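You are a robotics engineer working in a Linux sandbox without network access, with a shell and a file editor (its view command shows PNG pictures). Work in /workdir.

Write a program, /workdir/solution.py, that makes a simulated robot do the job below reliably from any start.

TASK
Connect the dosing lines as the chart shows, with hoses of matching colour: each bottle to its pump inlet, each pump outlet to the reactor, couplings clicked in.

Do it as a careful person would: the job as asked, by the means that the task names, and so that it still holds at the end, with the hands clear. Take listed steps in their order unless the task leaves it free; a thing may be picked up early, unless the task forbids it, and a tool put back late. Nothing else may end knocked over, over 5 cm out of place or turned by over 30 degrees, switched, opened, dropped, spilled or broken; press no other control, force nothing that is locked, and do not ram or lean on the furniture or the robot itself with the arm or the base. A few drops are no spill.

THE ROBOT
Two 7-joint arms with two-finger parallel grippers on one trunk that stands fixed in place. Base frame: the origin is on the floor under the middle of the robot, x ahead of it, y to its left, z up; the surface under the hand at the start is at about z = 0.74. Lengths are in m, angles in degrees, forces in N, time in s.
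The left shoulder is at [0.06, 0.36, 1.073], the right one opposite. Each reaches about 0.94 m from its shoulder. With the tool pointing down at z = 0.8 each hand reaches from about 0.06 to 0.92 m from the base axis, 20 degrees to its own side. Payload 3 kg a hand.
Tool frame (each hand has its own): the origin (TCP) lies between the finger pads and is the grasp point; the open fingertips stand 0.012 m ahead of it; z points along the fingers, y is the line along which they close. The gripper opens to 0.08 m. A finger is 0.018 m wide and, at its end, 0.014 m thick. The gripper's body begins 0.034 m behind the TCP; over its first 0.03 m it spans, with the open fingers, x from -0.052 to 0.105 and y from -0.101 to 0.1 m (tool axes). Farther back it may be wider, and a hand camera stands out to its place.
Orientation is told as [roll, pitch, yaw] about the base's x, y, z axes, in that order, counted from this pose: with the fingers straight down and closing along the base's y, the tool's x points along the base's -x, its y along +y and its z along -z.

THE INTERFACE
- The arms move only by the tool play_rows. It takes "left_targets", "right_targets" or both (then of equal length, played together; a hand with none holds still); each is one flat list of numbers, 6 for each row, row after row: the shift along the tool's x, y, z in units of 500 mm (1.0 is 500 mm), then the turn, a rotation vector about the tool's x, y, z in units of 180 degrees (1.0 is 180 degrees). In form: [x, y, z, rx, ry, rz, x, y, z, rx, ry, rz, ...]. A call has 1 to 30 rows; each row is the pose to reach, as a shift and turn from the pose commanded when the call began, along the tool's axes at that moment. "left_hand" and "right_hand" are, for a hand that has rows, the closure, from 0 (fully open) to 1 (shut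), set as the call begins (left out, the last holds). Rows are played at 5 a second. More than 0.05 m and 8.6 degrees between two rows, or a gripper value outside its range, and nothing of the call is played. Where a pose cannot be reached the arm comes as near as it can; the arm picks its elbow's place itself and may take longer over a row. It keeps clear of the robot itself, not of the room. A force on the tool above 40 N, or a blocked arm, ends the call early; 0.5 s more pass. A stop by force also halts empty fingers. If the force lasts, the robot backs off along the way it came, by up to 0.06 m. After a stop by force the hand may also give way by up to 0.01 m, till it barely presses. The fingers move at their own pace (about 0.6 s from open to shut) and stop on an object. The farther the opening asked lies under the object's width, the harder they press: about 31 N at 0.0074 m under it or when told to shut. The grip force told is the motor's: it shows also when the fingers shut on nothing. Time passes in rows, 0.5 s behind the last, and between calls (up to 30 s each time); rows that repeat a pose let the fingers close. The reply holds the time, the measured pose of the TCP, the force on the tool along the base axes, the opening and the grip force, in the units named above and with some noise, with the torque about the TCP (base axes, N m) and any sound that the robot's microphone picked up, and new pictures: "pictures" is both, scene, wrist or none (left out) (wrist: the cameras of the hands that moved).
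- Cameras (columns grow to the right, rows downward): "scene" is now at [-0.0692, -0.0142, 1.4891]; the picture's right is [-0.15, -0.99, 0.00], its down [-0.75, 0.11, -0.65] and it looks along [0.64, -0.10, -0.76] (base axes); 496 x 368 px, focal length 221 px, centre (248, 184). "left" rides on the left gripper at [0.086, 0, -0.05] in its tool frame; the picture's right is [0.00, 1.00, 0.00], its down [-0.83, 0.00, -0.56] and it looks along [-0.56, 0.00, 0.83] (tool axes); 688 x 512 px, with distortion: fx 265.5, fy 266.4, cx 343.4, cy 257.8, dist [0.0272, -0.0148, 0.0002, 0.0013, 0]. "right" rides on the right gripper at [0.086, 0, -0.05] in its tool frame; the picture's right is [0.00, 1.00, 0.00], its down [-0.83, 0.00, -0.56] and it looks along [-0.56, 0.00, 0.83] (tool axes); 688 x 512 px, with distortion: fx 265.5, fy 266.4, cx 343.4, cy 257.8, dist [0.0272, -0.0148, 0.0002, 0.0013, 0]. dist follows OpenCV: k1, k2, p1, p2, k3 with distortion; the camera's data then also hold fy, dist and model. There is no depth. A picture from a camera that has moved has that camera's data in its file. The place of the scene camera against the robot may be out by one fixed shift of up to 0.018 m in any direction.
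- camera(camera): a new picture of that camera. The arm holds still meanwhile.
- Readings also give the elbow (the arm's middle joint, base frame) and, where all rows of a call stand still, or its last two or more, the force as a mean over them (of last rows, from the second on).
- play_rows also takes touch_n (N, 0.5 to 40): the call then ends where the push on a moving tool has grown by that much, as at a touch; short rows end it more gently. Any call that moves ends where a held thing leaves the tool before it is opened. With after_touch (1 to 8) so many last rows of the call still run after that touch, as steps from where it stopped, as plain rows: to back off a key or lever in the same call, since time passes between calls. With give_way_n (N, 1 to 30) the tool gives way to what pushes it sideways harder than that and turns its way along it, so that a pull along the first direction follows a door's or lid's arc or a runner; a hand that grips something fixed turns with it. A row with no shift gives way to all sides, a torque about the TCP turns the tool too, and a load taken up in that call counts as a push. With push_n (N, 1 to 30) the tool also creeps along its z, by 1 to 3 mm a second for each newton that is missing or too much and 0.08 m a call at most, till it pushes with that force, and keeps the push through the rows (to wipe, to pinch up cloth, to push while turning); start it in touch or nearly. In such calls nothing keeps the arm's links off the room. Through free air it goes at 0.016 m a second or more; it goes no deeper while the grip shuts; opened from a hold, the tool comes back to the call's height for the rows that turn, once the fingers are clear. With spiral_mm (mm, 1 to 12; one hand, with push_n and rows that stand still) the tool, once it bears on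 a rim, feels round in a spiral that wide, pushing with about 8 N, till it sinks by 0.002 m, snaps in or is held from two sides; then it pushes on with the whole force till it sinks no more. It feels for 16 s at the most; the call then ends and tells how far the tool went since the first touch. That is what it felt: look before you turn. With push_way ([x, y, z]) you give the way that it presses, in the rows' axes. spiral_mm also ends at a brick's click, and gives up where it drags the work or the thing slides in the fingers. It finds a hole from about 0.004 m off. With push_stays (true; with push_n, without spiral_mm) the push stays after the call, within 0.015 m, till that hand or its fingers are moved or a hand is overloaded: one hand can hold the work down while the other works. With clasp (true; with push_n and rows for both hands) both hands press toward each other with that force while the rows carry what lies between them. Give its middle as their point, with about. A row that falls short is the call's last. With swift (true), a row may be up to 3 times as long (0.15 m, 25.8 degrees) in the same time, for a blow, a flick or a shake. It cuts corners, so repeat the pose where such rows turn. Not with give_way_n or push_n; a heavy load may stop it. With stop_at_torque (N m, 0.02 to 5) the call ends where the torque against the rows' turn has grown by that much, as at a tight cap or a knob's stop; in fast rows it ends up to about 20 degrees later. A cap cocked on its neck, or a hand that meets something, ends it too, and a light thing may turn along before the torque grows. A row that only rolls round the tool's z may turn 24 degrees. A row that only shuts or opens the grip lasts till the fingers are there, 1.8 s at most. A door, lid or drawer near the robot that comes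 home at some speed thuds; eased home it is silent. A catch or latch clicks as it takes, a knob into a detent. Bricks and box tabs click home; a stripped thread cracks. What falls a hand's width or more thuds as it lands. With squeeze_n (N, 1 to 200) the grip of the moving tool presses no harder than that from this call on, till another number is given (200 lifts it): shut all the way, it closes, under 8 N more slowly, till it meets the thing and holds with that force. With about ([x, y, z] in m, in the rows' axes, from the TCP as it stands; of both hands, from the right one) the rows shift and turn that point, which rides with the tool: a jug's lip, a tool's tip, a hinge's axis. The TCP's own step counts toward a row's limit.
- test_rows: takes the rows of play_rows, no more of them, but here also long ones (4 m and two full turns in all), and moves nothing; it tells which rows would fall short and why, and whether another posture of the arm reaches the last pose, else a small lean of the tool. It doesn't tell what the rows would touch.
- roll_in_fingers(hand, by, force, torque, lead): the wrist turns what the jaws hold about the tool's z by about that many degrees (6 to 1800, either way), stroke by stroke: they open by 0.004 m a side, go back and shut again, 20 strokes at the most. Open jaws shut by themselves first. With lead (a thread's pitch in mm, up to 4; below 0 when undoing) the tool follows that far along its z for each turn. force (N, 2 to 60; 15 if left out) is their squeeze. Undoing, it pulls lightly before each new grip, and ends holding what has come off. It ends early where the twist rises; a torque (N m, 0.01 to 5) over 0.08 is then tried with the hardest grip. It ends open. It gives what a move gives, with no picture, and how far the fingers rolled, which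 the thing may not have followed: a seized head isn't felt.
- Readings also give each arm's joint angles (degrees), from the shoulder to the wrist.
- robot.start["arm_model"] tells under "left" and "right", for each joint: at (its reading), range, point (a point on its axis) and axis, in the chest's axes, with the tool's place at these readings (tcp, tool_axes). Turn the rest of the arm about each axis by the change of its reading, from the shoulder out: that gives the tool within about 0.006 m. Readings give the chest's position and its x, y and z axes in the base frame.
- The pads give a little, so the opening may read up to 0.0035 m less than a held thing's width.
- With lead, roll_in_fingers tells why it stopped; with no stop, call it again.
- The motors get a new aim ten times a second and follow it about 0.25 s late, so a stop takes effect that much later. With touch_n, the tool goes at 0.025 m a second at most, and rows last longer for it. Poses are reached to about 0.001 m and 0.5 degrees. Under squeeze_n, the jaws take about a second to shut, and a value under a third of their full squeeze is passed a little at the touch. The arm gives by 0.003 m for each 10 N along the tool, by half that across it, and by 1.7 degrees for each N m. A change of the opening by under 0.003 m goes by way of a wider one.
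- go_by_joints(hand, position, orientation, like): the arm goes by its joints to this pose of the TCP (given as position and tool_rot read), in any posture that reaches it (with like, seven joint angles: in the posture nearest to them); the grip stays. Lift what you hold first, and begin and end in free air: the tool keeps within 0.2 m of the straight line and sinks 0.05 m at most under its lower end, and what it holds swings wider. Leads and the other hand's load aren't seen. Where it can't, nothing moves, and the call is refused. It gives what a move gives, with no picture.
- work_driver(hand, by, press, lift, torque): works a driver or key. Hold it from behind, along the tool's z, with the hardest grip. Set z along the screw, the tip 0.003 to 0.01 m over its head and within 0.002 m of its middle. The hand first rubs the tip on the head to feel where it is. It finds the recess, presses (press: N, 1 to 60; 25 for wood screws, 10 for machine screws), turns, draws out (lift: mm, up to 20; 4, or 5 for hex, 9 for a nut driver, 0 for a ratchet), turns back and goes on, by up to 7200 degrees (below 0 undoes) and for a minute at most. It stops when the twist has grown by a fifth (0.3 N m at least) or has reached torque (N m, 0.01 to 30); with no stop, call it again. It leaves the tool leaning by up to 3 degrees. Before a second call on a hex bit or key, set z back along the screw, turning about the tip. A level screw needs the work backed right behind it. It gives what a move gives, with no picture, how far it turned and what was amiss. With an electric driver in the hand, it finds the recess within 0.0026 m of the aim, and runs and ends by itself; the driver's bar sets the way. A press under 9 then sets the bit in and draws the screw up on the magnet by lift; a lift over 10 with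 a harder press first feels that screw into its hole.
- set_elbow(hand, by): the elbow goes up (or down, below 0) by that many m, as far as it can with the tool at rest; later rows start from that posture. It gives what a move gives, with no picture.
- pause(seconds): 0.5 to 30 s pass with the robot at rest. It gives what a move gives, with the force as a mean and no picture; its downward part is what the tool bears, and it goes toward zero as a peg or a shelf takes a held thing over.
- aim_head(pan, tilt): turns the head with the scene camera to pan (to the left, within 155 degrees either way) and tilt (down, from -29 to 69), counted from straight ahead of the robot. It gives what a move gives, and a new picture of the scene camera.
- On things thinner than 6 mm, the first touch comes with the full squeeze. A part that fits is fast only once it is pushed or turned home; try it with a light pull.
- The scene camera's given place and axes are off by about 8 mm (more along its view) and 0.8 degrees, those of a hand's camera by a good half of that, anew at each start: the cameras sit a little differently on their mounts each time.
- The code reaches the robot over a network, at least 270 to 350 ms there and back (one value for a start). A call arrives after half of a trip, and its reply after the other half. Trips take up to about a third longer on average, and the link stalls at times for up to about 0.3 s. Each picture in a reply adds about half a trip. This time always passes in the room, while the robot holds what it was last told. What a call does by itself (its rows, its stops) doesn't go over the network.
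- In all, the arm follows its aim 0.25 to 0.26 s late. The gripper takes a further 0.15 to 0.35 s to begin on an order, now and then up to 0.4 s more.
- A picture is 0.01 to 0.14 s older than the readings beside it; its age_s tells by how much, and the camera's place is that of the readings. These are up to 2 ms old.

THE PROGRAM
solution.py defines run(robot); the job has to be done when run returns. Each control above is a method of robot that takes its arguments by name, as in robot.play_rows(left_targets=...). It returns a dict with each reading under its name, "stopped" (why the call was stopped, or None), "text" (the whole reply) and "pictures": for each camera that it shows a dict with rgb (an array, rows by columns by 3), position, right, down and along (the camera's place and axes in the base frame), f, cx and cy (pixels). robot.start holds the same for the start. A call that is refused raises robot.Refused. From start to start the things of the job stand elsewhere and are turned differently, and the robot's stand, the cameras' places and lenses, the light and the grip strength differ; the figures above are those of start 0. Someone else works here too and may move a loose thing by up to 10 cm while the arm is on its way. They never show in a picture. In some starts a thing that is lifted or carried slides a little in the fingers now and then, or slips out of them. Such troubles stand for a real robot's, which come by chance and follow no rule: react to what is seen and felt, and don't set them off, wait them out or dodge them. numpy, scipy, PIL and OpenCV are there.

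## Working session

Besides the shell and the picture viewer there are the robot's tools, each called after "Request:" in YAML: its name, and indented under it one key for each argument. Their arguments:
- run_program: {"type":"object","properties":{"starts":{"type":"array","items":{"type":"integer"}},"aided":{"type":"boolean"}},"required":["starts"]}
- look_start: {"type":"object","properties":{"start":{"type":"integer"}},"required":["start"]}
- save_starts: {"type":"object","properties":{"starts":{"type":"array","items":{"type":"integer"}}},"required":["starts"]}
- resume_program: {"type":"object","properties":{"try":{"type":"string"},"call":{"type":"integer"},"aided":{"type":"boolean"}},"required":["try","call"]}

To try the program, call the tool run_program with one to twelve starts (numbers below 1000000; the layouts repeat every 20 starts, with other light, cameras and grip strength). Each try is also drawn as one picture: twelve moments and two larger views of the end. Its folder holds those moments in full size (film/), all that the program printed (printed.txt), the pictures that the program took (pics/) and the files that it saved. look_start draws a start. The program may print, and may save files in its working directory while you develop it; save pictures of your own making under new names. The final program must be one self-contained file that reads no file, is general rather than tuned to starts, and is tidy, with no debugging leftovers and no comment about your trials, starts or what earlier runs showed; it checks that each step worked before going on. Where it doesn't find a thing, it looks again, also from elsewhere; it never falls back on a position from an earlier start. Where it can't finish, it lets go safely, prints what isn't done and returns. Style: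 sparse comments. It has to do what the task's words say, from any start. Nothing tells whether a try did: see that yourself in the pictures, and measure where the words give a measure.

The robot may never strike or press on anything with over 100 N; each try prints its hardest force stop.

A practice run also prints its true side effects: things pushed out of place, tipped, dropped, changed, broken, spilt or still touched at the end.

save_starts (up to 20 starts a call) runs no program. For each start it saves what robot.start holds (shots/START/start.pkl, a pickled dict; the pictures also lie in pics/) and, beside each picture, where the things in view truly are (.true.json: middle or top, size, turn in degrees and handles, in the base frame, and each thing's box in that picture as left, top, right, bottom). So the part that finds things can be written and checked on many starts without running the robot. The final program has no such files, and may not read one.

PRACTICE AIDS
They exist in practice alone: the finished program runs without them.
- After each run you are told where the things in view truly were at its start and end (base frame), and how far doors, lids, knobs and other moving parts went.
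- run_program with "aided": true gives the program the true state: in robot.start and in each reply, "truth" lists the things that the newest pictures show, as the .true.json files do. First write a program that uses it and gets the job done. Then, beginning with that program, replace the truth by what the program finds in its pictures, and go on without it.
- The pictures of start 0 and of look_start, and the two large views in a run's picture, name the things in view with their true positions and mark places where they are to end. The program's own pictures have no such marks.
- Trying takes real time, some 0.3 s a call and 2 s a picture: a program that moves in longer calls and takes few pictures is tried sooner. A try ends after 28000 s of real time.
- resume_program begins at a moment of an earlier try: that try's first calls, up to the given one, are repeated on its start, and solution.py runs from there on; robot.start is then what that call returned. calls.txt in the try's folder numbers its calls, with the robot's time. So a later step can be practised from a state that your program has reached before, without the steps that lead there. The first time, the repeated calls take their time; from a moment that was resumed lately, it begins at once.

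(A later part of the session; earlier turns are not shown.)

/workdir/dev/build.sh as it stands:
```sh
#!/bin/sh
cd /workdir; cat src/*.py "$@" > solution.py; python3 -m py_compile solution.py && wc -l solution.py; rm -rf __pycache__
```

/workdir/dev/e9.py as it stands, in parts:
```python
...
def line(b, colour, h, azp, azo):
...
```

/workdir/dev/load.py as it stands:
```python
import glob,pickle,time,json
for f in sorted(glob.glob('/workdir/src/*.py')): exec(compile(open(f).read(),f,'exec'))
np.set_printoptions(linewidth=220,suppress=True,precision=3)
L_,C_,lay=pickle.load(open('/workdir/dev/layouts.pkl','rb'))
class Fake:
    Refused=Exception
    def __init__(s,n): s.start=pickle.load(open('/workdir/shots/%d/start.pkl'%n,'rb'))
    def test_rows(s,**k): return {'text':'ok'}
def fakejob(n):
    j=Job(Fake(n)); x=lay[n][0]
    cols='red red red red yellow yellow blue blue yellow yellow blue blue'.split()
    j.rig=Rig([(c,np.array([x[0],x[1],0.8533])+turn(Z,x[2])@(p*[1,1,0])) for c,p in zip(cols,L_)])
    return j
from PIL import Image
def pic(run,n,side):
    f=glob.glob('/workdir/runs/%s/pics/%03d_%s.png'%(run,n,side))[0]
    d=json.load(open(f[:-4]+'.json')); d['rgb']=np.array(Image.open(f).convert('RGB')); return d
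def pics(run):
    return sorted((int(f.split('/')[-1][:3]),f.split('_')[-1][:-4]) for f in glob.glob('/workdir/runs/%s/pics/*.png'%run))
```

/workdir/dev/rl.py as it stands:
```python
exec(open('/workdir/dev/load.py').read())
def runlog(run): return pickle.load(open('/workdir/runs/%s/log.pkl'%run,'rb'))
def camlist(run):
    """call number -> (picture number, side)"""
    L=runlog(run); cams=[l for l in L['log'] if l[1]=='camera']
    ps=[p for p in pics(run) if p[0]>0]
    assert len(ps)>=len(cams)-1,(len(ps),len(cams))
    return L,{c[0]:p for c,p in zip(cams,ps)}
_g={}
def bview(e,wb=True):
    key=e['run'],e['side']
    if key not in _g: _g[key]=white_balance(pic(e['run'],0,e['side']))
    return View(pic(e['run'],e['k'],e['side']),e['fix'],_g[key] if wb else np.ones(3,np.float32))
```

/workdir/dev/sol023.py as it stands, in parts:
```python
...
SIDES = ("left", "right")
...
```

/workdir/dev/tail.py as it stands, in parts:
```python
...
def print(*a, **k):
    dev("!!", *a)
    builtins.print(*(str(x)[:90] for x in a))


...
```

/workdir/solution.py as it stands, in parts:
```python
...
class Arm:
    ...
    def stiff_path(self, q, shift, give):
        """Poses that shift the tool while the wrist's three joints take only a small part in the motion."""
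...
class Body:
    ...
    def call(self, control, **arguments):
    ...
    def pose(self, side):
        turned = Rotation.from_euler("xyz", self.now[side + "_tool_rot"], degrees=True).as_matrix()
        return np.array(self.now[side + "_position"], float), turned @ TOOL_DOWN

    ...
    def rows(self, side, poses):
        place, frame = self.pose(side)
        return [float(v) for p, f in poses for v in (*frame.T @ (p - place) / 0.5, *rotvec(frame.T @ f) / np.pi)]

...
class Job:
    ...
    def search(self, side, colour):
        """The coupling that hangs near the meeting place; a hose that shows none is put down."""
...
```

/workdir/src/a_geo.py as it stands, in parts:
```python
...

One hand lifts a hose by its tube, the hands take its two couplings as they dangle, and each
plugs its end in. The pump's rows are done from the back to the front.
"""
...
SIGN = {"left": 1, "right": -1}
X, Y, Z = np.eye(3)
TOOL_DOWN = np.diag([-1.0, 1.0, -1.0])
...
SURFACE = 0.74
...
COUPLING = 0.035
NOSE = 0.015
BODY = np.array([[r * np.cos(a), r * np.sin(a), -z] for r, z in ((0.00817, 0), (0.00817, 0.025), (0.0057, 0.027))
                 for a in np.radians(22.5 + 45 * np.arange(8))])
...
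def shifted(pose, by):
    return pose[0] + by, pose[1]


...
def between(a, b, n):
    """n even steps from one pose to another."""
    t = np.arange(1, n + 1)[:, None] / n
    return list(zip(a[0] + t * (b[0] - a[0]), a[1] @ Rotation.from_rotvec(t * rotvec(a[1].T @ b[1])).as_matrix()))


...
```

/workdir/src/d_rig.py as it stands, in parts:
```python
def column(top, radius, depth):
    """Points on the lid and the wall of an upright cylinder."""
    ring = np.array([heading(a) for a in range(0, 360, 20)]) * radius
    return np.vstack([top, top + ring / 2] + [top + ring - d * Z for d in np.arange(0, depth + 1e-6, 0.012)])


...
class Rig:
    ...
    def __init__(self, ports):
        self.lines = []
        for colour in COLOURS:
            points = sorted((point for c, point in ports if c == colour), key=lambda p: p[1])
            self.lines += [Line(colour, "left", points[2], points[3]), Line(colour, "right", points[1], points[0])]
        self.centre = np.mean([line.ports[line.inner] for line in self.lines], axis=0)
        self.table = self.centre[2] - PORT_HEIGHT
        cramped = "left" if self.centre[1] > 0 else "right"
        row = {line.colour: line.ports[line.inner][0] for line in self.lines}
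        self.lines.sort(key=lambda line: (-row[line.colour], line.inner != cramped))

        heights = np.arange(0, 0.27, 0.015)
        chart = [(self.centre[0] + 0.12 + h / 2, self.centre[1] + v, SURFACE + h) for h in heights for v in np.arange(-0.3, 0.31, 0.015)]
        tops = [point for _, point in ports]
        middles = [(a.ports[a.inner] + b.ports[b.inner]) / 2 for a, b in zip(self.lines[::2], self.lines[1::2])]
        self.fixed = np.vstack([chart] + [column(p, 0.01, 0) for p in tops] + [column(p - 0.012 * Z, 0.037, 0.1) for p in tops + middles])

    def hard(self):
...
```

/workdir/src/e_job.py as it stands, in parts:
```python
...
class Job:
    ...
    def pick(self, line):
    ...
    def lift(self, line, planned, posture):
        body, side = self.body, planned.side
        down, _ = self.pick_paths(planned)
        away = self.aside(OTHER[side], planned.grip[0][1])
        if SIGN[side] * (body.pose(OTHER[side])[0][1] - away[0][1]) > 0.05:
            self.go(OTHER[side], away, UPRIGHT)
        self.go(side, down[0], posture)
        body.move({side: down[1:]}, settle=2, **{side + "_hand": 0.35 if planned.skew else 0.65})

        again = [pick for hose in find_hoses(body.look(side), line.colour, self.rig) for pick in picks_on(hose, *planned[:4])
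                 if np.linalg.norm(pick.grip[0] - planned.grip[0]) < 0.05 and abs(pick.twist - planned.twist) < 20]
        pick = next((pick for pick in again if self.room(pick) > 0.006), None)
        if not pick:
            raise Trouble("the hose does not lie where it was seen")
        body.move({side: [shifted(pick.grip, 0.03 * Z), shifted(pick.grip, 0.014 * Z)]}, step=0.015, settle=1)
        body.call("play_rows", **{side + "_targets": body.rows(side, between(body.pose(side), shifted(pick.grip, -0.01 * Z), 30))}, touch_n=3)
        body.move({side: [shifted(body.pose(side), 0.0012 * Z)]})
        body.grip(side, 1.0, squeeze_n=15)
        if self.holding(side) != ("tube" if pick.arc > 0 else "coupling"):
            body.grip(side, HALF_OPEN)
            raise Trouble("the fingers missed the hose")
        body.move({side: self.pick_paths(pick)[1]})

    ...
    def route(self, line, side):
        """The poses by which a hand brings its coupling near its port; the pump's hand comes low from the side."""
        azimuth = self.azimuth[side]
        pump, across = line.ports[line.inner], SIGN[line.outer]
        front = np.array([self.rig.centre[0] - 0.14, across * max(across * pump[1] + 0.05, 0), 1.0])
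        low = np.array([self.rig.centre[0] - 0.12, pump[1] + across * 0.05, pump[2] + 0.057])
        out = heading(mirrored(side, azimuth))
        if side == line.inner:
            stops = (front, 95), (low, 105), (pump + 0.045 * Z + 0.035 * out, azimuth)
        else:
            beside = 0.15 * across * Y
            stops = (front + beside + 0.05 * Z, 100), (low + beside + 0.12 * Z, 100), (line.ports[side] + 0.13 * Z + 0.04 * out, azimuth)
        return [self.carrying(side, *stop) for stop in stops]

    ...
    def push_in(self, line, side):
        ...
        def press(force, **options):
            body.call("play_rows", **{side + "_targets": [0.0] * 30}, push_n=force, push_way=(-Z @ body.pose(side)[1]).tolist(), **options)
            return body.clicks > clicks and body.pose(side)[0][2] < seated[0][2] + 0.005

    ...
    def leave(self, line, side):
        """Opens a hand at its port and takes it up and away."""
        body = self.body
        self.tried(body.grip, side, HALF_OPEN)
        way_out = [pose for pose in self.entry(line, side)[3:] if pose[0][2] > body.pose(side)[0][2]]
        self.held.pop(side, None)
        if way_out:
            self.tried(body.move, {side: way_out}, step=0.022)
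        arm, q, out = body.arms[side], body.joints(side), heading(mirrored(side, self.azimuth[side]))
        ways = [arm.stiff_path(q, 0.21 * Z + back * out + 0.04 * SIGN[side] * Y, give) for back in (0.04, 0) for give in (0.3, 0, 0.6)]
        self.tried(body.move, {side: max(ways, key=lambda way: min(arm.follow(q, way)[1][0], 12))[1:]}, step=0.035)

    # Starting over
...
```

```bash
cd /workdir && cat > dev/t52.py <<'EOF'
exec(open('/workdir/dev/rl.py').read())
import collections
C=collections.Counter(); D=[]
for d in sorted(glob.glob('/workdir/runs/02[567]_start*')):
    run=d.split('/')[-1]; log=runlog(run)['log']
    for i,(n,control,who,now,state) in enumerate(log[:-1]):
        if 'press' in who and 'leave' in log[i+1][2] and 'press' in log[i-1][2]:
            prev=log[i-1][3]; s=min(SIDES,key=lambda s:now[s+'_position'][2]); p=np.array(now[s+'_position'])
            z=lambda now:[t['centre'][2] for t in now['truth'] if 'coupling' in t['name'] and np.linalg.norm(np.array(t['centre'])-p)<0.03][:1]
            if z(prev) and z(now): C[z(prev)[0],z(now)[0],(z(log[i+1][3]) or [0])[0]]+=1
            D.append(1000*(p[2]-prev[s+'_position'][2]))
print(sorted(C.items())); print(len(D),np.percentile(D,[0,5,50,95,100]))
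EOF
python3 dev/t52.py; sed -n '/#12[5-9] /p' runs/027_start2/dev.txt | cut -c1-170
```

```text
[((0.859, 0.859, 0.859), 183), ((0.86, 0.859, 0.859), 3), ((0.86, 0.859, 0.86), 3), ((0.86, 0.86, 0.86), 52), ((0.861, 0.86, 0.86), 4), ((0.861, 0.861, 0.86), 2), ((0.861, 0.861, 0.861), 1), ((0.863, 0.861, 0.86), 1), ((0.865, 0.865, 0.865), 1)]
301 [-2.5 -0.5 -0.2 -0.1  0.1]
    held #125 right s 0.0252 out 0.0066 slant 43.2 err [ 0.2  0.7 -1.4] true tilt 1 q [0.69] seen 0.0065 42.9
  #126 247.3 work/carry l [ 0.563 -0.062  0.922] q[ 71  36 -22 101 129 -15 -96] F[0 1 0] g0.0152 r [ 0.514 -0.252  1.007] q[ 75 -30 -72 146  24  39 -99] F[0 0 0] g0.0151 
  #127 248.5 work/plug l [ 0.578 -0.067  0.923] q[ 65  37 -16  97 127 -17 -98] F[1 0 0] g0.0152   
    held #128 left s 0.0263 out 0.0105 slant 43.0 err [-0.3  0.2 -1.4] true tilt 2 q [0.65] seen 0.0108 42.9
  #129 251.1 plug/push_in l [ 0.596 -0.076  0.898] q[ 62  42 -14  92 126 -17 -97] F[0 0 0] g0.0152   
```

```bash
cd /workdir && sh dev/build.sh && python3 - <<'EOF'
import ast,re,collections
s=open('solution.py').read(); t=ast.parse(s)
words=collections.Counter(re.findall(r'[A-Za-z_]\w*',s))
names=set()
for n in ast.walk(t):
    if isinstance(n,(ast.FunctionDef,ast.ClassDef)): names.add(n.name)
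    if isinstance(n,ast.Name) and isinstance(n.ctx,ast.Store): names.add(n.id)
    if isinstance(n,ast.Attribute) and isinstance(n.ctx,ast.Store): names.add(n.attr)
    if isinstance(n,ast.alias): names.add(n.asname or n.name)
print('once only:',[n for n in names if words[n]<2])
for f in ast.walk(t):
    if isinstance(f,ast.FunctionDef):
        st={n.id for n in ast.walk(f) if isinstance(n,ast.Name) and isinstance(n.ctx,ast.Store)}|{a.arg for a in f.args.args}
        ld={n.id for n in ast.walk(f) if isinstance(n,ast.Name) and isinstance(n.ctx,ast.Load)}
        if st-ld-{'_','self'}: print('unused in',f.name,st-ld-{'_','self'})
print('long:',[(i+1,len(l)) for i,l in enumerate(s.split('\n')) if len(l)>130])
print([l for l in s.split('\n') if re.search(r'open\(|truth|pickle|sleep|\bdev\b',l)])
EOF
sed -n '/    def sight/,/    # Plugging in/p' solution.py | head -60
```

```text
1095 solution.py
once only: ['__str__', 'NOSE', 'X']
long: [(545, 137), (548, 138), (760, 142), (908, 137), (951, 139), (994, 135)]
[]
    def sight(self, side, colour, guess, reach):
        for _ in range(2):
            coupling, quality = find_coupling(self.body.look(side), colour, guess, reach)
            if quality > 0.45:
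                return coupling
        raise Trouble("the hanging coupling is not seen")

    def seat(self, side, coupling):
        """A coupling's shoulder in the tool's axes and its slant to the fingers."""
        place, frame = self.body.pose(side)
        axis = coupling[1][:, 2] @ frame
        return (coupling[0] - place) @ frame * [1, 0, 1], np.degrees(np.arctan2(axis[0], axis[2]))

    def measure(self, side, colour):
        """Looks where the coupling sits in the fingers and tells whether it was seen; small changes in depth are partly noise."""
        if self.holding(side) != "coupling":
            raise Trouble(f"the {side} hand has lost its coupling")
        view, (place, frame) = self.body.look(side), self.body.pose(side)
        shoulder, slant = self.held[side]
        guess = place + frame @ shoulder, frame @ turn(Y, slant)

        def fit(slid, shift, tilt):
            found, agreement = fit_coupling(view, colour, (guess[0] + slid * guess[1][:, 2], guess[1]), shift, tilt)
            between_pads = np.linalg.norm(np.cross(found[0] - place, found[1][:, 2])) < 0.018
            return found, agreement * between_pads

        coupling, quality = fit(0, 0.004, 2)
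        if quality < 0.45:
            wider = [fit(slid, 0.006, 8) for slid in (0, 0.007, -0.007)]
            coupling, quality = max(wider + [(coupling, quality + 0.05)], key=lambda f: f[1])
        if quality < 0.28:
            return False
        seen = self.seat(side, coupling)
        depth, _, slid = (seen[0] - shoulder) @ turn(Y, slant)
        trust = 0.6 if abs(depth) < 0.003 and abs(seen[1] - slant) < 5 else 1
        self.held[side] = shoulder + turn(Y, slant) @ [trust * depth, 0, slid], slant + trust * (seen[1] - slant)
        return True

    def check_hold(self, line, side):
        seen = self.measure(side, line.colour) or self.measure(side, line.colour)
        shoulder, slant = self.held[side]
        room = clearance(self.entry(line, side)[2], self.rig.hard()).min()
        if not (seen and room > 0.0005 and 0.017 < shoulder @ turn(Y, slant)[:, 2] < 0.034 and 35 < slant < 52):
            self.unfit.add(side)
            raise Trouble(f"the coupling has slid in the {side} hand")

    def let_go(self, side):
        """Opens a hand and draws it off the hose."""
        self.body.grip(side, 0.4)
        self.held.pop(side, None)
        self.body.move({side: [shifted(self.body.pose(side), [0, 0.1 * SIGN[side], 0.05])]})

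    def approach(self, side):
        """Two poses on the way to the meeting place."""
        grip, out = hold_pose(self.meeting(side), mirrored(side, 105)), heading(mirrored(side, 105))
        return [shifted(grip, 0.19 * out + 0.06 * Z), shifted(grip, 0.1 * out)]

    def search(self, side, colour):
        """The coupling that hangs near the meeting place; a hose that shows none is put down."""
        far, near = self.approach(side)
```

```bash
cd /workdir && python3 - <<'EOF'
def rep(a,b):
    global s
    assert s.count(a)==1,(s.count(a),a)
    s=s.replace(a,b)
p='src/a_geo.py'; s=open(p).read()
rep('NOSE = 0.015\n','')
rep('X, Y, Z = np.eye(3)','Y, Z = np.eye(3)[1:]')
rep('''One hand lifts a hose by its tube, the hands take its two couplings as they dangle, and each
plugs its end in. The pump's rows are done from the back to the front.''','''One hand lifts a hose, the hands take its two couplings as they dangle, and each plugs its
end in until it clicks. The pump's rows are done from the back to the front.''')
open(p,'w').write(s)

p='src/d_rig.py'; s=open(p).read()
rep('''        heights = np.arange(0, 0.27, 0.015)
        chart = [(self.centre[0] + 0.12 + h / 2, self.centre[1] + v, SURFACE + h) for h in heights for v in np.arange(-0.3, 0.31, 0.015)]
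''','''        chart = [(self.centre[0] + 0.12 + h / 2, self.centre[1] + v, SURFACE + h)
                 for h in np.arange(0, 0.27, 0.015) for v in np.arange(-0.3, 0.31, 0.015)]
''')
rep('''        self.fixed = np.vstack([chart] + [column(p, 0.01, 0) for p in tops] + [column(p - 0.012 * Z, 0.037, 0.1) for p in tops + middles])
''','''        blocks = [column(p - 0.012 * Z, 0.037, 0.1) for p in tops + middles]
        self.fixed = np.vstack([chart] + [column(p, 0.01, 0) for p in tops] + blocks)
''')
open(p,'w').write(s)

p='src/e_job.py'; s=open(p).read()
rep('''        body.call("play_rows", **{side + "_targets": body.rows(side, between(body.pose(side), shifted(pick.grip, -0.01 * Z), 30))}, touch_n=3)
''','''        descent = between(body.pose(side), shifted(pick.grip, -0.01 * Z), 30)
        body.call("play_rows", **{side + "_targets": body.rows(side, descent)}, touch_n=3)
''')
rep('''            stops = (front + beside + 0.05 * Z, 100), (low + beside + 0.12 * Z, 100), (line.ports[side] + 0.13 * Z + 0.04 * out, azimuth)
''','''            stops = ((front + beside + 0.05 * Z, 100), (low + beside + 0.12 * Z, 100),
                     (line.ports[side] + 0.13 * Z + 0.04 * out, azimuth))
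''')
rep('''            body.call("play_rows", **{side + "_targets": [0.0] * 30}, push_n=force, push_way=(-Z @ body.pose(side)[1]).tolist(), **options)
''','''            down = -Z @ body.pose(side)[1]
            body.call("play_rows", **{side + "_targets": [0.0] * 30}, push_n=force, push_way=down.tolist(), **options)
''')
rep('''        ways = [arm.stiff_path(q, 0.21 * Z + back * out + 0.04 * SIGN[side] * Y, give) for back in (0.04, 0) for give in (0.3, 0, 0.6)]
''','''        ways = [arm.stiff_path(q, 0.21 * Z + back * out + 0.04 * SIGN[side] * Y, give)
                for back in (0.04, 0) for give in (0.3, 0, 0.6)]
''')
rep('''        """Looks where the coupling sits in the fingers and tells whether it was seen; small changes in depth are partly noise."""''',
    '''        """Looks where the coupling sits in the fingers and tells whether it was seen."""''')
rep('''        trust = 0.6 if abs(depth)''','''        # Small changes in depth and slant are partly noise.
        trust = 0.6 if abs(depth)''')
open(p,'w').write(s)
EOF
grep -n -w X src/*.py; sh dev/build.sh && cp solution.py dev/sol028.py && md5sum solution.py
```

```text
1100 solution.py
315c2a894d7d2939f54ec409d89d6567  solution.py
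```

Request:
run_program:
  starts: [101,203,304,407,511,613,715,816,917,1018,1119,1200]

```text
start 101: the program ran to its end; ended at 795 s after 366 calls; force stops 0; side effects: none; picture: runs/028_start101/film.png
truly, at the start (base frame, m): red hose middle [0.288, 0.284, 0.75]; red coupling middle [0.286, 0.464, 0.754], turned 135.0 degrees; red coupling middle [0.29, 0.104, 0.754], turned 133.0 degrees; yellow hose middle [0.335, 0.285, 0.75]; yellow coupling middle [0.333, 0.465, 0.754], turned 135.0 degrees; yellow coupling middle [0.337, 0.105, 0.754], turned 133.0 degrees; blue hose middle [0.382, 0.285, 0.75]; blue coupling middle [0.38, 0.465, 0.754], turned 135.0 degrees; blue coupling middle [0.384, 0.105, 0.754], turned 133.0 degrees; yellow hose middle [0.309, -0.218, 0.75]; yellow coupling middle [0.307, -0.038, 0.754], turned 135.0 degrees; yellow coupling middle [0.31, -0.398, 0.754], turned 133.0 degrees; blue hose middle [0.356, -0.217, 0.75]; blue coupling middle [0.354, -0.037, 0.754], turned 135.0 degrees; blue coupling middle [0.357, -0.397, 0.754], turned 133.0 degrees; red hose middle [0.403, -0.217, 0.75]
truly, at the end (base frame, m): red hose middle [0.52, 0.111, 0.954]; red coupling middle [0.539, 0.18, 0.86], turned -85.0 degrees; red coupling middle [0.489, 0.059, 0.859], turned -142.0 degrees; yellow hose middle [0.596, 0.099, 0.945]; yellow coupling middle [0.601, 0.18, 0.86], turned -86.0 degrees; yellow coupling middle [0.544, 0.059, 0.859], turned -162.0 degrees; blue hose middle [0.571, 0.131, 0.931]; blue coupling middle [0.477, 0.179, 0.86], turned -101.0 degrees; blue coupling middle [0.598, 0.06, 0.859], turned -156.0 degrees; yellow hose middle [0.538, -0.057, 0.956]; yellow coupling middle [0.54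, -0.107, 0.86], turned -56.0 degrees; blue hose middle [0.55, -0.077, 0.949]; blue coupling middle [0.598, -0.03, 0.859], turned -55.0 degrees; blue coupling middle [0.513, -0.158, 0.859], turned -90.0 degrees; red hose middle [0.537, -0.099, 0.952]; red coupling middle [0.57, -0.155, 0.859], turned -70.0 degrees

start 203: the program ran to its end; ended at 798 s after 363 calls; force stops 1, the hardest at 40 N; side effects: none; picture: runs/028_start203/film.png
truly, at the start (base frame, m): red hose middle [0.305, 0.247, 0.75]; red coupling middle [0.308, 0.427, 0.754], turned 134.0 degrees; red coupling middle [0.302, 0.066, 0.754], turned 131.0 degrees; yellow hose middle [0.352, 0.246, 0.75]; yellow coupling middle [0.355, 0.426, 0.754], turned 134.0 degrees; yellow coupling middle [0.349, 0.066, 0.754], turned 131.0 degrees; blue hose middle [0.399, 0.245, 0.75]; blue coupling middle [0.402, 0.425, 0.754], turned 134.0 degrees; blue coupling middle [0.396, 0.065, 0.754], turned 131.0 degrees; yellow hose middle [0.294, -0.229, 0.75]; yellow coupling middle [0.284, -0.049, 0.754], turned 138.0 degrees; yellow coupling middle [0.304, -0.409, 0.754], turned 135.0 degrees; blue hose middle [0.341, -0.226, 0.75]; blue coupling middle [0.331, -0.046, 0.754], turned 138.0 degrees; blue coupling middle [0.35, -0.406, 0.754], turned 135.0 degrees; red hose middle [0.388, -0.224, 0.75]
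truly, at the end (base frame, m): red hose middle [0.517, 0.103, 0.954]; red coupling middle [0.537, 0.173, 0.86], turned -91.0 degrees; red coupling middle [0.489, 0.052, 0.859], turned -120.0 degrees; yellow hose middle [0.591, 0.096, 0.947]; yellow coupling middle [0.543, 0.053, 0.859], turned 25.0 degrees; yellow coupling middle [0.599, 0.174, 0.86], turned 86.0 degrees; blue hose middle [0.56, -0.086, 0.949]; blue coupling middle [0.598, -0.036, 0.859], turned -29.0 degrees; blue coupling middle [0.514, -0.165, 0.859], turned -94.0 degrees; yellow hose middle [0.548, -0.068, 0.957]; yellow coupling middle [0.544, -0.037, 0.859], turned -52.0 degrees; yellow coupling middle [0.542, -0.115, 0.859], turned -54.0 degrees; blue hose middle [0.573, 0.127, 0.922]; blue coupling middle [0.475, 0.172, 0.86], turned -107.0 degrees; blue coupling middle [0.597, 0.054, 0.859], turned -157.0 degrees; red hose middle [0.545, -0.103, 0.948]

start 304: the program ran to its end; ended at 776 s after 370 calls; force stops 0; side effects: none; picture: runs/028_start304/film.png
truly, at the start (base frame, m): red hose middle [0.293, 0.249, 0.75]; red coupling middle [0.296, 0.429, 0.754], turned 133.0 degrees; red coupling middle [0.289, 0.069, 0.754], turned 131.0 degrees; yellow hose middle [0.34, 0.248, 0.75]; yellow coupling middle [0.343, 0.428, 0.754], turned 133.0 degrees; yellow coupling middle [0.336, 0.068, 0.754], turned 131.0 degrees; blue hose middle [0.387, 0.247, 0.75]; blue coupling middle [0.39, 0.427, 0.754], turned 133.0 degrees; blue coupling middle [0.383, 0.067, 0.754], turned 131.0 degrees; yellow hose middle [0.303, -0.205, 0.75]; yellow coupling middle [0.303, -0.025, 0.754], turned 135.0 degrees; yellow coupling middle [0.303, -0.385, 0.754], turned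 132.0 degrees; blue hose middle [0.35, -0.205, 0.75]; blue coupling middle [0.35, -0.025, 0.754], turned 135.0 degrees; blue coupling middle [0.35, -0.385, 0.754], turned 132.0 degrees; red hose middle [0.397, -0.205, 0.75]
truly, at the end (base frame, m): red hose middle [0.54, -0.127, 0.95]; red coupling middle [0.485, -0.059, 0.859], turned -39.0 degrees; red coupling middle [0.562, -0.187, 0.859], turned -79.0 degrees; yellow hose middle [0.566, -0.1, 0.949]; yellow coupling middle [0.539, -0.059, 0.859], turned -17.0 degrees; yellow coupling middle [0.534, -0.137, 0.859], turned -36.0 degrees; blue hose middle [0.576, 0.104, 0.918]; blue coupling middle [0.476, 0.151, 0.86], turned -103.0 degrees; blue coupling middle [0.594, 0.03, 0.859], turned -151.0 degrees; yellow hose middle [0.592, 0.092, 0.95]; yellow coupling middle [0.6, 0.15, 0.86], turned -104.0 degrees; blue hose middle [0.601, -0.139, 0.891]; blue coupling middle [0.593, -0.06, 0.859], turned -23.0 degrees; blue coupling middle [0.504, -0.186, 0.859], turned -79.0 degrees; red hose middle [0.541, 0.067, 0.939]; red coupling middle [0.538, 0.151, 0.86], turned -90.0 degrees
no click

start 407: the program ran to its end; ended at 799 s after 368 calls; force stops 0; side effects: none; picture: runs/028_start407/film.png
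truly, at the start (base frame, m): red hose middle [0.297, 0.059, 0.75]; red coupling middle [0.302, 0.239, 0.754], turned 133.0 degrees; red coupling middle [0.292, -0.121, 0.754], turned 131.0 degrees; yellow hose middle [0.344, 0.058, 0.75]; yellow coupling middle [0.349, 0.238, 0.754], turned 133.0 degrees; yellow coupling middle [0.339, -0.122, 0.754], turned 131.0 degrees; blue hose middle [0.391, 0.057, 0.75]; blue coupling middle [0.396, 0.237, 0.754], turned 133.0 degrees; blue coupling middle [0.386, -0.123, 0.754], turned 131.0 degrees; yellow hose middle [0.289, -0.398, 0.75]; yellow coupling middle [0.282, -0.219, 0.754], turned 137.0 degrees; blue hose middle [0.336, -0.397, 0.75]; blue coupling middle [0.329, -0.217, 0.754], turned 137.0 degrees; blue coupling middle [0.343, -0.576, 0.754], turned 135.0 degrees; red hose middle [0.383, -0.395, 0.75]; red coupling middle [0.375, -0.215, 0.754], turned 137.0 degrees
truly, at the end (base frame, m): red hose middle [0.547, -0.307, 0.945]; red coupling middle [0.482, -0.248, 0.859], turned -19.0 degrees; red coupling middle [0.561, -0.375, 0.859], turned -71.0 degrees; yellow hose middle [0.585, -0.096, 0.95]; yellow coupling middle [0.593, -0.038, 0.86], turned -101.0 degrees; yellow coupling middle [0.535, -0.158, 0.859], turned -139.0 degrees; blue hose middle [0.571, -0.082, 0.912]; blue coupling middle [0.469, -0.038, 0.86], turned -87.0 degrees; blue coupling middle [0.59, -0.158, 0.859], turned -151.0 degrees; yellow hose middle [0.567, -0.289, 0.947]; yellow coupling middle [0.536, -0.248, 0.859], turned -19.0 degrees; yellow coupling middle [0.533, -0.326, 0.859], turned -44.0 degrees; blue hose middle [0.601, -0.324, 0.895]; blue coupling middle [0.59, -0.248, 0.859], turned -24.0 degrees; blue coupling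 middle [0.504, -0.375, 0.859], turned -15.0 degrees; red hose middle [0.519, -0.113, 0.952]

start 511: the program ran to its end; ended at 756 s after 362 calls; force stops 0; side effects: none; picture: runs/028_start511/film.png
truly, at the start (base frame, m): red hose middle [0.296, 0.28, 0.75]; red coupling middle [0.293, 0.46, 0.754], turned 136.0 degrees; red coupling middle [0.299, 0.1, 0.754], turned 133.0 degrees; yellow hose middle [0.343, 0.281, 0.75]; yellow coupling middle [0.34, 0.461, 0.754], turned 136.0 degrees; yellow coupling middle [0.346, 0.101, 0.754], turned 133.0 degrees; blue hose middle [0.39, 0.282, 0.75]; blue coupling middle [0.387, 0.462, 0.754], turned 136.0 degrees; blue coupling middle [0.393, 0.102, 0.754], turned 133.0 degrees; yellow hose middle [0.278, -0.184, 0.75]; yellow coupling middle [0.279, -0.004, 0.754], turned 135.0 degrees; yellow coupling middle [0.278, -0.364, 0.754], turned 132.0 degrees; blue hose middle [0.325, -0.184, 0.75]; blue coupling middle [0.326, -0.004, 0.754], turned 135.0 degrees; blue coupling middle [0.325, -0.364, 0.754], turned 132.0 degrees; red hose middle [0.372, -0.184, 0.75]
truly, at the end (base frame, m): red hose middle [0.527, 0.11, 0.953]; red coupling middle [0.546, 0.182, 0.86], turned -87.0 degrees; yellow hose middle [0.595, 0.103, 0.948]; yellow coupling middle [0.547, 0.062, 0.859], turned 31.0 degrees; yellow coupling middle [0.608, 0.181, 0.86], turned 90.0 degrees; blue hose middle [0.546, -0.074, 0.948]; blue coupling middle [0.599, -0.029, 0.859], turned -37.0 degrees; blue coupling middle [0.51, -0.155, 0.859], turned -90.0 degrees; yellow hose middle [0.536, -0.053, 0.956]; yellow coupling middle [0.545, -0.028, 0.859], turned -49.0 degrees; yellow coupling middle [0.539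, -0.106, 0.859], turned -53.0 degrees; blue hose middle [0.581, 0.133, 0.922]; blue coupling middle [0.484, 0.183, 0.86], turned -102.0 degrees; blue coupling middle [0.601, 0.06, 0.859], turned -161.0 degrees; red hose middle [0.533, -0.097, 0.952]; red coupling middle [0.491, -0.027, 0.859], turned -43.0 degrees

start 613: the program ran to its end; ended at 778 s after 366 calls; force stops 0; side effects: none; picture: runs/028_start613/film.png
truly, at the start (base frame, m): red hose middle [0.294, 0.204, 0.75]; red coupling middle [0.298, 0.384, 0.754], turned 133.0 degrees; red coupling middle [0.289, 0.024, 0.754], turned 131.0 degrees; yellow hose middle [0.341, 0.203, 0.75]; yellow coupling middle [0.345, 0.383, 0.754], turned 133.0 degrees; yellow coupling middle [0.336, 0.023, 0.754], turned 131.0 degrees; blue hose middle [0.388, 0.201, 0.75]; blue coupling middle [0.392, 0.381, 0.754], turned 133.0 degrees; blue coupling middle [0.383, 0.021, 0.754], turned 131.0 degrees; yellow hose middle [0.291, -0.275, 0.75]; yellow coupling middle [0.287, -0.095, 0.754], turned 136.0 degrees; yellow coupling middle [0.294, -0.455, 0.754], turned 133.0 degrees; blue hose middle [0.338, -0.275, 0.75]; blue coupling middle [0.334, -0.095, 0.754], turned 136.0 degrees; blue coupling middle [0.341, -0.455, 0.754], turned 133.0 degrees; red hose middle [0.385, -0.274, 0.75]
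truly, at the end (base frame, m): red hose middle [0.539, -0.134, 0.951]; red coupling middle [0.485, -0.075, 0.859], turned -19.0 degrees; red coupling middle [0.564, -0.202, 0.859], turned -80.0 degrees; yellow hose middle [0.571, -0.116, 0.947]; yellow coupling middle [0.534, -0.153, 0.859], turned 128.0 degrees; blue hose middle [0.572, 0.088, 0.923]; blue coupling middle [0.473, 0.135, 0.86], turned -102.0 degrees; blue coupling middle [0.593, 0.015, 0.86], turned -152.0 degrees; yellow hose middle [0.59, 0.078, 0.95]; yellow coupling middle [0.597, 0.135, 0.86], turned -90.0 degrees; yellow coupling middle [0.539, 0.015, 0.859], turned -140.0 degrees; blue hose middle [0.546, -0.13, 0.95]; blue coupling middle [0.593, -0.075, 0.859], turned -36.0 degrees; blue coupling middle [0.506, -0.202, 0.859], turned -89.0 degrees; red hose middle [0.52, 0.063, 0.953]; red coupling middle [0.535, 0.135, 0.86], turned -90.0 degrees

start 715: the program ran to its end; ended at 765 s after 365 calls; force stops 0; side effects: none; picture: runs/028_start715/film.png
truly, at the start (base frame, m): red hose middle [0.343, 0.202, 0.75]; red coupling middle [0.347, 0.382, 0.754], turned 133.0 degrees; red coupling middle [0.339, 0.022, 0.754], turned 131.0 degrees; yellow hose middle [0.39, 0.201, 0.75]; yellow coupling middle [0.394, 0.381, 0.754], turned 133.0 degrees; yellow coupling middle [0.386, 0.021, 0.754], turned 131.0 degrees; blue hose middle [0.437, 0.2, 0.75]; blue coupling middle [0.441, 0.38, 0.754], turned 133.0 degrees; blue coupling middle [0.433, 0.02, 0.754], turned 131.0 degrees; yellow hose middle [0.353, -0.255, 0.75]; yellow coupling middle [0.353, -0.075, 0.754], turned 135.0 degrees; yellow coupling middle [0.353, -0.435, 0.754], turned 132.0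 degrees; blue hose middle [0.4, -0.255, 0.75]; blue coupling middle [0.4, -0.075, 0.754], turned 135.0 degrees; blue coupling middle [0.4, -0.435, 0.754], turned 132.0 degrees; red hose middle [0.447, -0.255, 0.75]
truly, at the end (base frame, m): red hose middle [0.584, -0.137, 0.952]; red coupling middle [0.535, -0.075, 0.859], turned -19.0 degrees; red coupling middle [0.614, -0.201, 0.859], turned -78.0 degrees; yellow hose middle [0.63, 0.078, 0.954]; yellow coupling middle [0.647, 0.135, 0.86], turned -106.0 degrees; yellow coupling middle [0.589, 0.015, 0.859], turned -139.0 degrees; blue hose middle [0.594, -0.121, 0.949]; blue coupling middle [0.643, -0.075, 0.859], turned -39.0 degrees; blue coupling middle [0.556, -0.201, 0.859], turned -86.0 degrees; yellow hose middle [0.585, -0.098, 0.955]; yellow coupling middle [0.589, -0.075, 0.859], turned -21.0 degrees; yellow coupling middle [0.586, -0.152, 0.859], turned -51.0 degrees; blue hose middle [0.59, 0.068, 0.947]; blue coupling middle [0.523, 0.135, 0.86], turned -94.0 degrees; blue coupling middle [0.643, 0.015, 0.859], turned -139.0 degrees; red hose middle [0.568, 0.06, 0.953]

start 816: the program ran to its end; ended at 793 s after 363 calls; force stops 0; side effects: none; picture: runs/028_start816/film.png
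truly, at the start (base frame, m): red hose middle [0.341, 0.165, 0.75]; red coupling middle [0.349, 0.345, 0.754], turned 132.0 degrees; red coupling middle [0.332, -0.015, 0.754], turned 130.0 degrees; yellow hose middle [0.388, 0.163, 0.75]; yellow coupling middle [0.396, 0.343, 0.754], turned 132.0 degrees; yellow coupling middle [0.379, -0.017, 0.754], turned 130.0 degrees; blue hose middle [0.434, 0.161, 0.75]; blue coupling middle [0.443, 0.341, 0.754], turned 132.0 degrees; blue coupling middle [0.426, -0.019, 0.754], turned 130.0 degrees; yellow hose middle [0.348, -0.29, 0.75]; yellow coupling middle [0.349, -0.11, 0.754], turned 135.0 degrees; yellow coupling middle [0.348, -0.47, 0.754], turned 132.0 degrees; blue hose middle [0.395, -0.29, 0.75]; blue coupling middle [0.396, -0.11, 0.754], turned 135.0 degrees; blue coupling middle [0.395, -0.47, 0.754], turned 132.0 degrees; red hose middle [0.442, -0.29, 0.75]
truly, at the end (base frame, m): red hose middle [0.585, -0.208, 0.952]; red coupling middle [0.536, -0.144, 0.859], turned -26.0 degrees; red coupling middle [0.616, -0.27, 0.859], turned -77.0 degrees; yellow hose middle [0.639, 0.003, 0.95]; yellow coupling middle [0.644, 0.067, 0.86], turned -100.0 degrees; yellow coupling middle [0.588, -0.054, 0.859], turned -143.0 degrees; blue hose middle [0.597, -0.19, 0.949]; blue coupling middle [0.644, -0.142, 0.859], turned -36.0 degrees; blue coupling middle [0.559, -0.271, 0.859], turned -85.0 degrees; yellow hose middle [0.587, -0.168, 0.956]; yellow coupling middle [0.59, -0.143, 0.859], turned -41.0 degrees; yellow coupling middle [0.587, -0.221, 0.859], turned -55.0 degrees; blue hose middle [0.589, -0.002, 0.947]; blue coupling middle [0.52, 0.066, 0.86], turned -94.0 degrees; blue coupling middle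 [0.642, -0.053, 0.859], turned -137.0 degrees; red hose middle [0.573, -0.011, 0.951]

start 917: the program ran to its end; ended at 743 s after 362 calls; force stops 1, the hardest at 40 N; side effects: none; picture: runs/028_start917/film.png
truly, at the start (base frame, m): red hose middle [0.396, 0.186, 0.75]; red coupling middle [0.398, 0.366, 0.754], turned 134.0 degrees; red coupling middle [0.394, 0.006, 0.754], turned 132.0 degrees; yellow hose middle [0.443, 0.185, 0.75]; yellow coupling middle [0.445, 0.365, 0.754], turned 134.0 degrees; yellow coupling middle [0.441, 0.005, 0.754], turned 132.0 degrees; blue hose middle [0.49, 0.185, 0.75]; blue coupling middle [0.492, 0.365, 0.754], turned 134.0 degrees; blue coupling middle [0.488, 0.005, 0.754], turned 132.0 degrees; yellow hose middle [0.387, -0.289, 0.75]; yellow coupling middle [0.39, -0.109, 0.754], turned 134.0 degrees; yellow coupling middle [0.383, -0.469, 0.754], turned 131.0 degrees; blue hose middle [0.434, -0.29, 0.75]; blue coupling middle [0.437, -0.11, 0.754], turned 134.0 degrees; blue coupling middle [0.43, -0.47, 0.754], turned 131.0 degrees; red hose middle [0.481, -0.291, 0.75]
truly, at the end (base frame, m): red hose middle [0.627, -0.177, 0.951]; red coupling middle [0.585, -0.125, 0.859], turned -38.0 degrees; red coupling middle [0.664, -0.252, 0.859], turned -91.0 degrees; yellow hose middle [0.634, -0.149, 0.956]; yellow coupling middle [0.639, -0.125, 0.859], turned -34.0 degrees; yellow coupling middle [0.635, -0.202, 0.859], turned -52.0 degrees; blue hose middle [0.644, -0.17, 0.949]; blue coupling middle [0.693, -0.125, 0.859], turned -22.0 degrees; blue coupling middle [0.606, -0.252, 0.859], turned -90.0 degrees; yellow hose middle [0.681, 0.006, 0.949]; yellow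 coupling middle [0.697, 0.086, 0.86], turned -89.0 degrees; yellow coupling middle [0.639, -0.035, 0.859], turned -129.0 degrees; blue hose middle [0.633, 0.011, 0.948]; blue coupling middle [0.573, 0.085, 0.86], turned -89.0 degrees; blue coupling middle [0.693, -0.035, 0.859], turned -145.0 degrees; red hose middle [0.622, 0.008, 0.951]

start 1018: the program ran to its end; ended at 774 s after 360 calls; force stops 0; side effects: none; picture: runs/028_start1018/film.png
truly, at the start (base frame, m): red hose middle [0.345, 0.259, 0.75]; red coupling middle [0.339, 0.439, 0.754], turned 137.0 degrees; red coupling middle [0.35, 0.079, 0.754], turned 134.0 degrees; yellow hose middle [0.392, 0.261, 0.75]; yellow coupling middle [0.386, 0.441, 0.754], turned 137.0 degrees; yellow coupling middle [0.397, 0.081, 0.754], turned 134.0 degrees; blue hose middle [0.439, 0.262, 0.75]; blue coupling middle [0.433, 0.442, 0.754], turned 137.0 degrees; blue coupling middle [0.444, 0.082, 0.754], turned 134.0 degrees; yellow hose middle [0.353, -0.205, 0.75]; yellow coupling middle [0.353, -0.025, 0.754], turned 135.0 degrees; yellow coupling middle [0.353, -0.385, 0.754], turned 132.0 degrees; blue hose middle [0.4, -0.205, 0.75]; blue coupling middle [0.4, -0.025, 0.754], turned 135.0 degrees; blue coupling middle [0.4, -0.385, 0.754], turned 132.0 degrees; red hose middle [0.447, -0.205, 0.75]
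truly, at the end (base frame, m): red hose middle [0.571, 0.109, 0.952]; red coupling middle [0.586, 0.185, 0.86], turned -90.0 degrees; red coupling middle [0.535, 0.065, 0.859], turned -146.0 degrees; yellow hose middle [0.582, -0.051, 0.956]; yellow coupling middle [0.589, -0.025, 0.859], turned -53.0 degrees; yellow coupling middle [0.585, -0.103, 0.86], turned -50.0 degrees; blue hose middle [0.593, -0.071, 0.948]; blue coupling middle [0.643, -0.025, 0.859], turned -43.0 degrees; blue coupling middle [0.557, -0.152, 0.859], turned -85.0 degrees; yellow hose middle [0.643, 0.118, 0.948]; yellow coupling middle [0.647, 0.185, 0.86], turned -95.0 degrees; yellow coupling middle [0.589, 0.065, 0.859], turned -161.0 degrees; blue hose middle [0.586, 0.115, 0.948]; blue coupling middle [0.523, 0.185, 0.86], turned -88.0 degrees; blue coupling middle [0.643, 0.065, 0.859], turned -149.0 degrees; red hose middle [0.58, -0.095, 0.952]

start 1119: the program ran to its end; ended at 761 s after 366 calls; force stops 0; side effects: none; picture: runs/028_start1119/film.png
truly, at the start (base frame, m): red hose middle [0.284, 0.26, 0.75]; red coupling middle [0.281, 0.44, 0.754], turned 136.0 degrees; red coupling middle [0.287, 0.08, 0.754], turned 133.0 degrees; yellow hose middle [0.331, 0.261, 0.75]; yellow coupling middle [0.328, 0.441, 0.754], turned 136.0 degrees; yellow coupling middle [0.334, 0.08, 0.754], turned 133.0 degrees; blue hose middle [0.378, 0.261, 0.75]; blue coupling middle [0.375, 0.441, 0.754], turned 136.0 degrees; blue coupling middle [0.381, 0.081, 0.754], turned 133.0 degrees; yellow hose middle [0.288, -0.221, 0.75]; yellow coupling middle [0.29, -0.041, 0.754], turned 134.0 degrees; yellow coupling middle [0.287, -0.401, 0.754], turned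 132.0 degrees; blue hose middle [0.335, -0.222, 0.75]; blue coupling middle [0.337, -0.042, 0.754], turned 134.0 degrees; blue coupling middle [0.334, -0.402, 0.754], turned 132.0 degrees; red hose middle [0.382, -0.222, 0.75]
truly, at the end (base frame, m): red hose middle [0.518, 0.113, 0.953]; red coupling middle [0.535, 0.185, 0.86], turned -89.0 degrees; red coupling middle [0.485, 0.065, 0.859], turned -122.0 degrees; yellow hose middle [0.584, 0.107, 0.949]; yellow coupling middle [0.597, 0.185, 0.86], turned -89.0 degrees; yellow coupling middle [0.539, 0.065, 0.859], turned -151.0 degrees; blue hose middle [0.572, 0.139, 0.918]; blue coupling middle [0.473, 0.185, 0.86], turned -105.0 degrees; blue coupling middle [0.593, 0.065, 0.859], turned -151.0 degrees; yellow hose middle [0.532, -0.053, 0.956]; yellow coupling middle [0.539, -0.025, 0.859], turned -37.0 degrees; yellow coupling middle [0.535, -0.102, 0.859], turned -52.0 degrees; blue hose middle [0.547, -0.07, 0.948]; blue coupling middle [0.593, -0.025, 0.859], turned -28.0 degrees; blue coupling middle [0.507, -0.152, 0.859], turned -91.0 degrees; red hose middle [0.532, -0.098, 0.95]

start 1200: the program ran to its end; ended at 766 s after 361 calls; force stops 0; side effects: none; picture: runs/028_start1200/film.png
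truly, at the start (base frame, m): red hose middle [0.404, 0.118, 0.75]; red coupling middle [0.411, 0.298, 0.754], turned 132.0 degrees; red coupling middle [0.396, -0.062, 0.754], turned 130.0 degrees; yellow hose middle [0.451, 0.116, 0.75]; yellow coupling middle [0.458, 0.296, 0.754], turned 132.0 degrees; yellow coupling middle [0.443, -0.064, 0.754], turned 130.0 degrees; blue hose middle [0.498, 0.114, 0.75]; blue coupling middle [0.505, 0.294, 0.754], turned 132.0 degrees; blue coupling middle [0.49, -0.066, 0.754], turned 130.0 degrees; yellow hose middle [0.402, -0.371, 0.75]; yellow coupling middle [0.407, -0.191, 0.754], turned 133.0 degrees; blue hose middle [0.449, -0.372, 0.75]; blue coupling middle [0.454, -0.192, 0.754], turned 133.0 degrees; blue coupling middle [0.444, -0.552, 0.754], turned 131.0 degrees; red hose middle [0.496, -0.373, 0.75]; red coupling middle [0.501, -0.193, 0.754], turned 133.0 degrees
truly, at the end (base frame, m): red hose middle [0.639, -0.233, 0.951]; red coupling middle [0.678, -0.308, 0.859], turned -91.0 degrees; yellow hose middle [0.645, -0.203, 0.955]; yellow coupling middle [0.651, -0.182, 0.859], turned -33.0 degrees; yellow coupling middle [0.649, -0.259, 0.859], turned -50.0 degrees; blue hose middle [0.654, -0.227, 0.948]; blue coupling middle [0.705, -0.181, 0.859], turned -36.0 degrees; blue coupling middle [0.621, -0.309, 0.859], turned -85.0 degrees; yellow hose middle [0.691, -0.05, 0.95]; yellow coupling middle [0.705, 0.03, 0.86], turned -89.0 degrees; yellow coupling middle [0.649, -0.092, 0.859], turned -127.0 degrees; blue hose middle [0.643, -0.046, 0.948]; blue coupling middle [0.582, 0.027, 0.86], turned -86.0 degrees; blue coupling middle [0.703, -0.091, 0.859], turned -136.0 degrees; red hose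 middle [0.636, -0.051, 0.949]; red coupling middle [0.644, 0.029, 0.86], turned -85.0 degrees
```

```bash
cd /workdir && md5sum solution.py dev/sol028.py; ls runs/028_start203 runs/028_start203/film; head -c 600 runs/028_start203/calls.txt; for s in 203 917; do echo; echo == $s; grep -n -i -E "limit|40 N|force" runs/028_start$s/calls.txt | cut -c1-250 | head -5; done
```

```text
315c2a894d7d2939f54ec409d89d6567  solution.py
315c2a894d7d2939f54ec409d89d6567  dev/sol028.py
runs/028_start203:
calls.txt
film
film.png
pics
printed.txt
solution.py

runs/028_start203/film:
00_0s.png
01_29s.png
02_70s.png
03_98s.png
04_128s.png
05_187s.png
06_238s.png
07_338s.png
08_425s.png
09_527s.png
10_733s.png
11_798s.png
1 1.2 s play_rows
2 5.4 s go_by_joints
3 9.1 s play_rows
4 9.5 s camera
5 13.4 s play_rows
6 13.8 s camera
7 17.2 s play_rows
8 17.6 s camera
9 21.3 s play_rows
10 21.7 s camera
11 23.8 s play_rows
12 28.8 s go_by_joints
13 32.2 s play_rows
14 32.7 s camera
15 36.6 s play_rows
16 37.0 s camera
17 40.3 s play_rows
18 40.8 s camera
19 44.3 s play_rows
20 44.8 s camera
21 47.7 s play_rows
22 52.1 s go_by_joints
23 53.8 s go_by_joints
24 54.2 s camera
25 54.8 s camera
26 56.7 s go_by_joints
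27 58.1 s go_by_joints
28 61.2 s play_rows
29 61.6 s camera
30 64.6 s play_rows
31 69.1 s play_rows
32 70.2 
== 203

== 917
```

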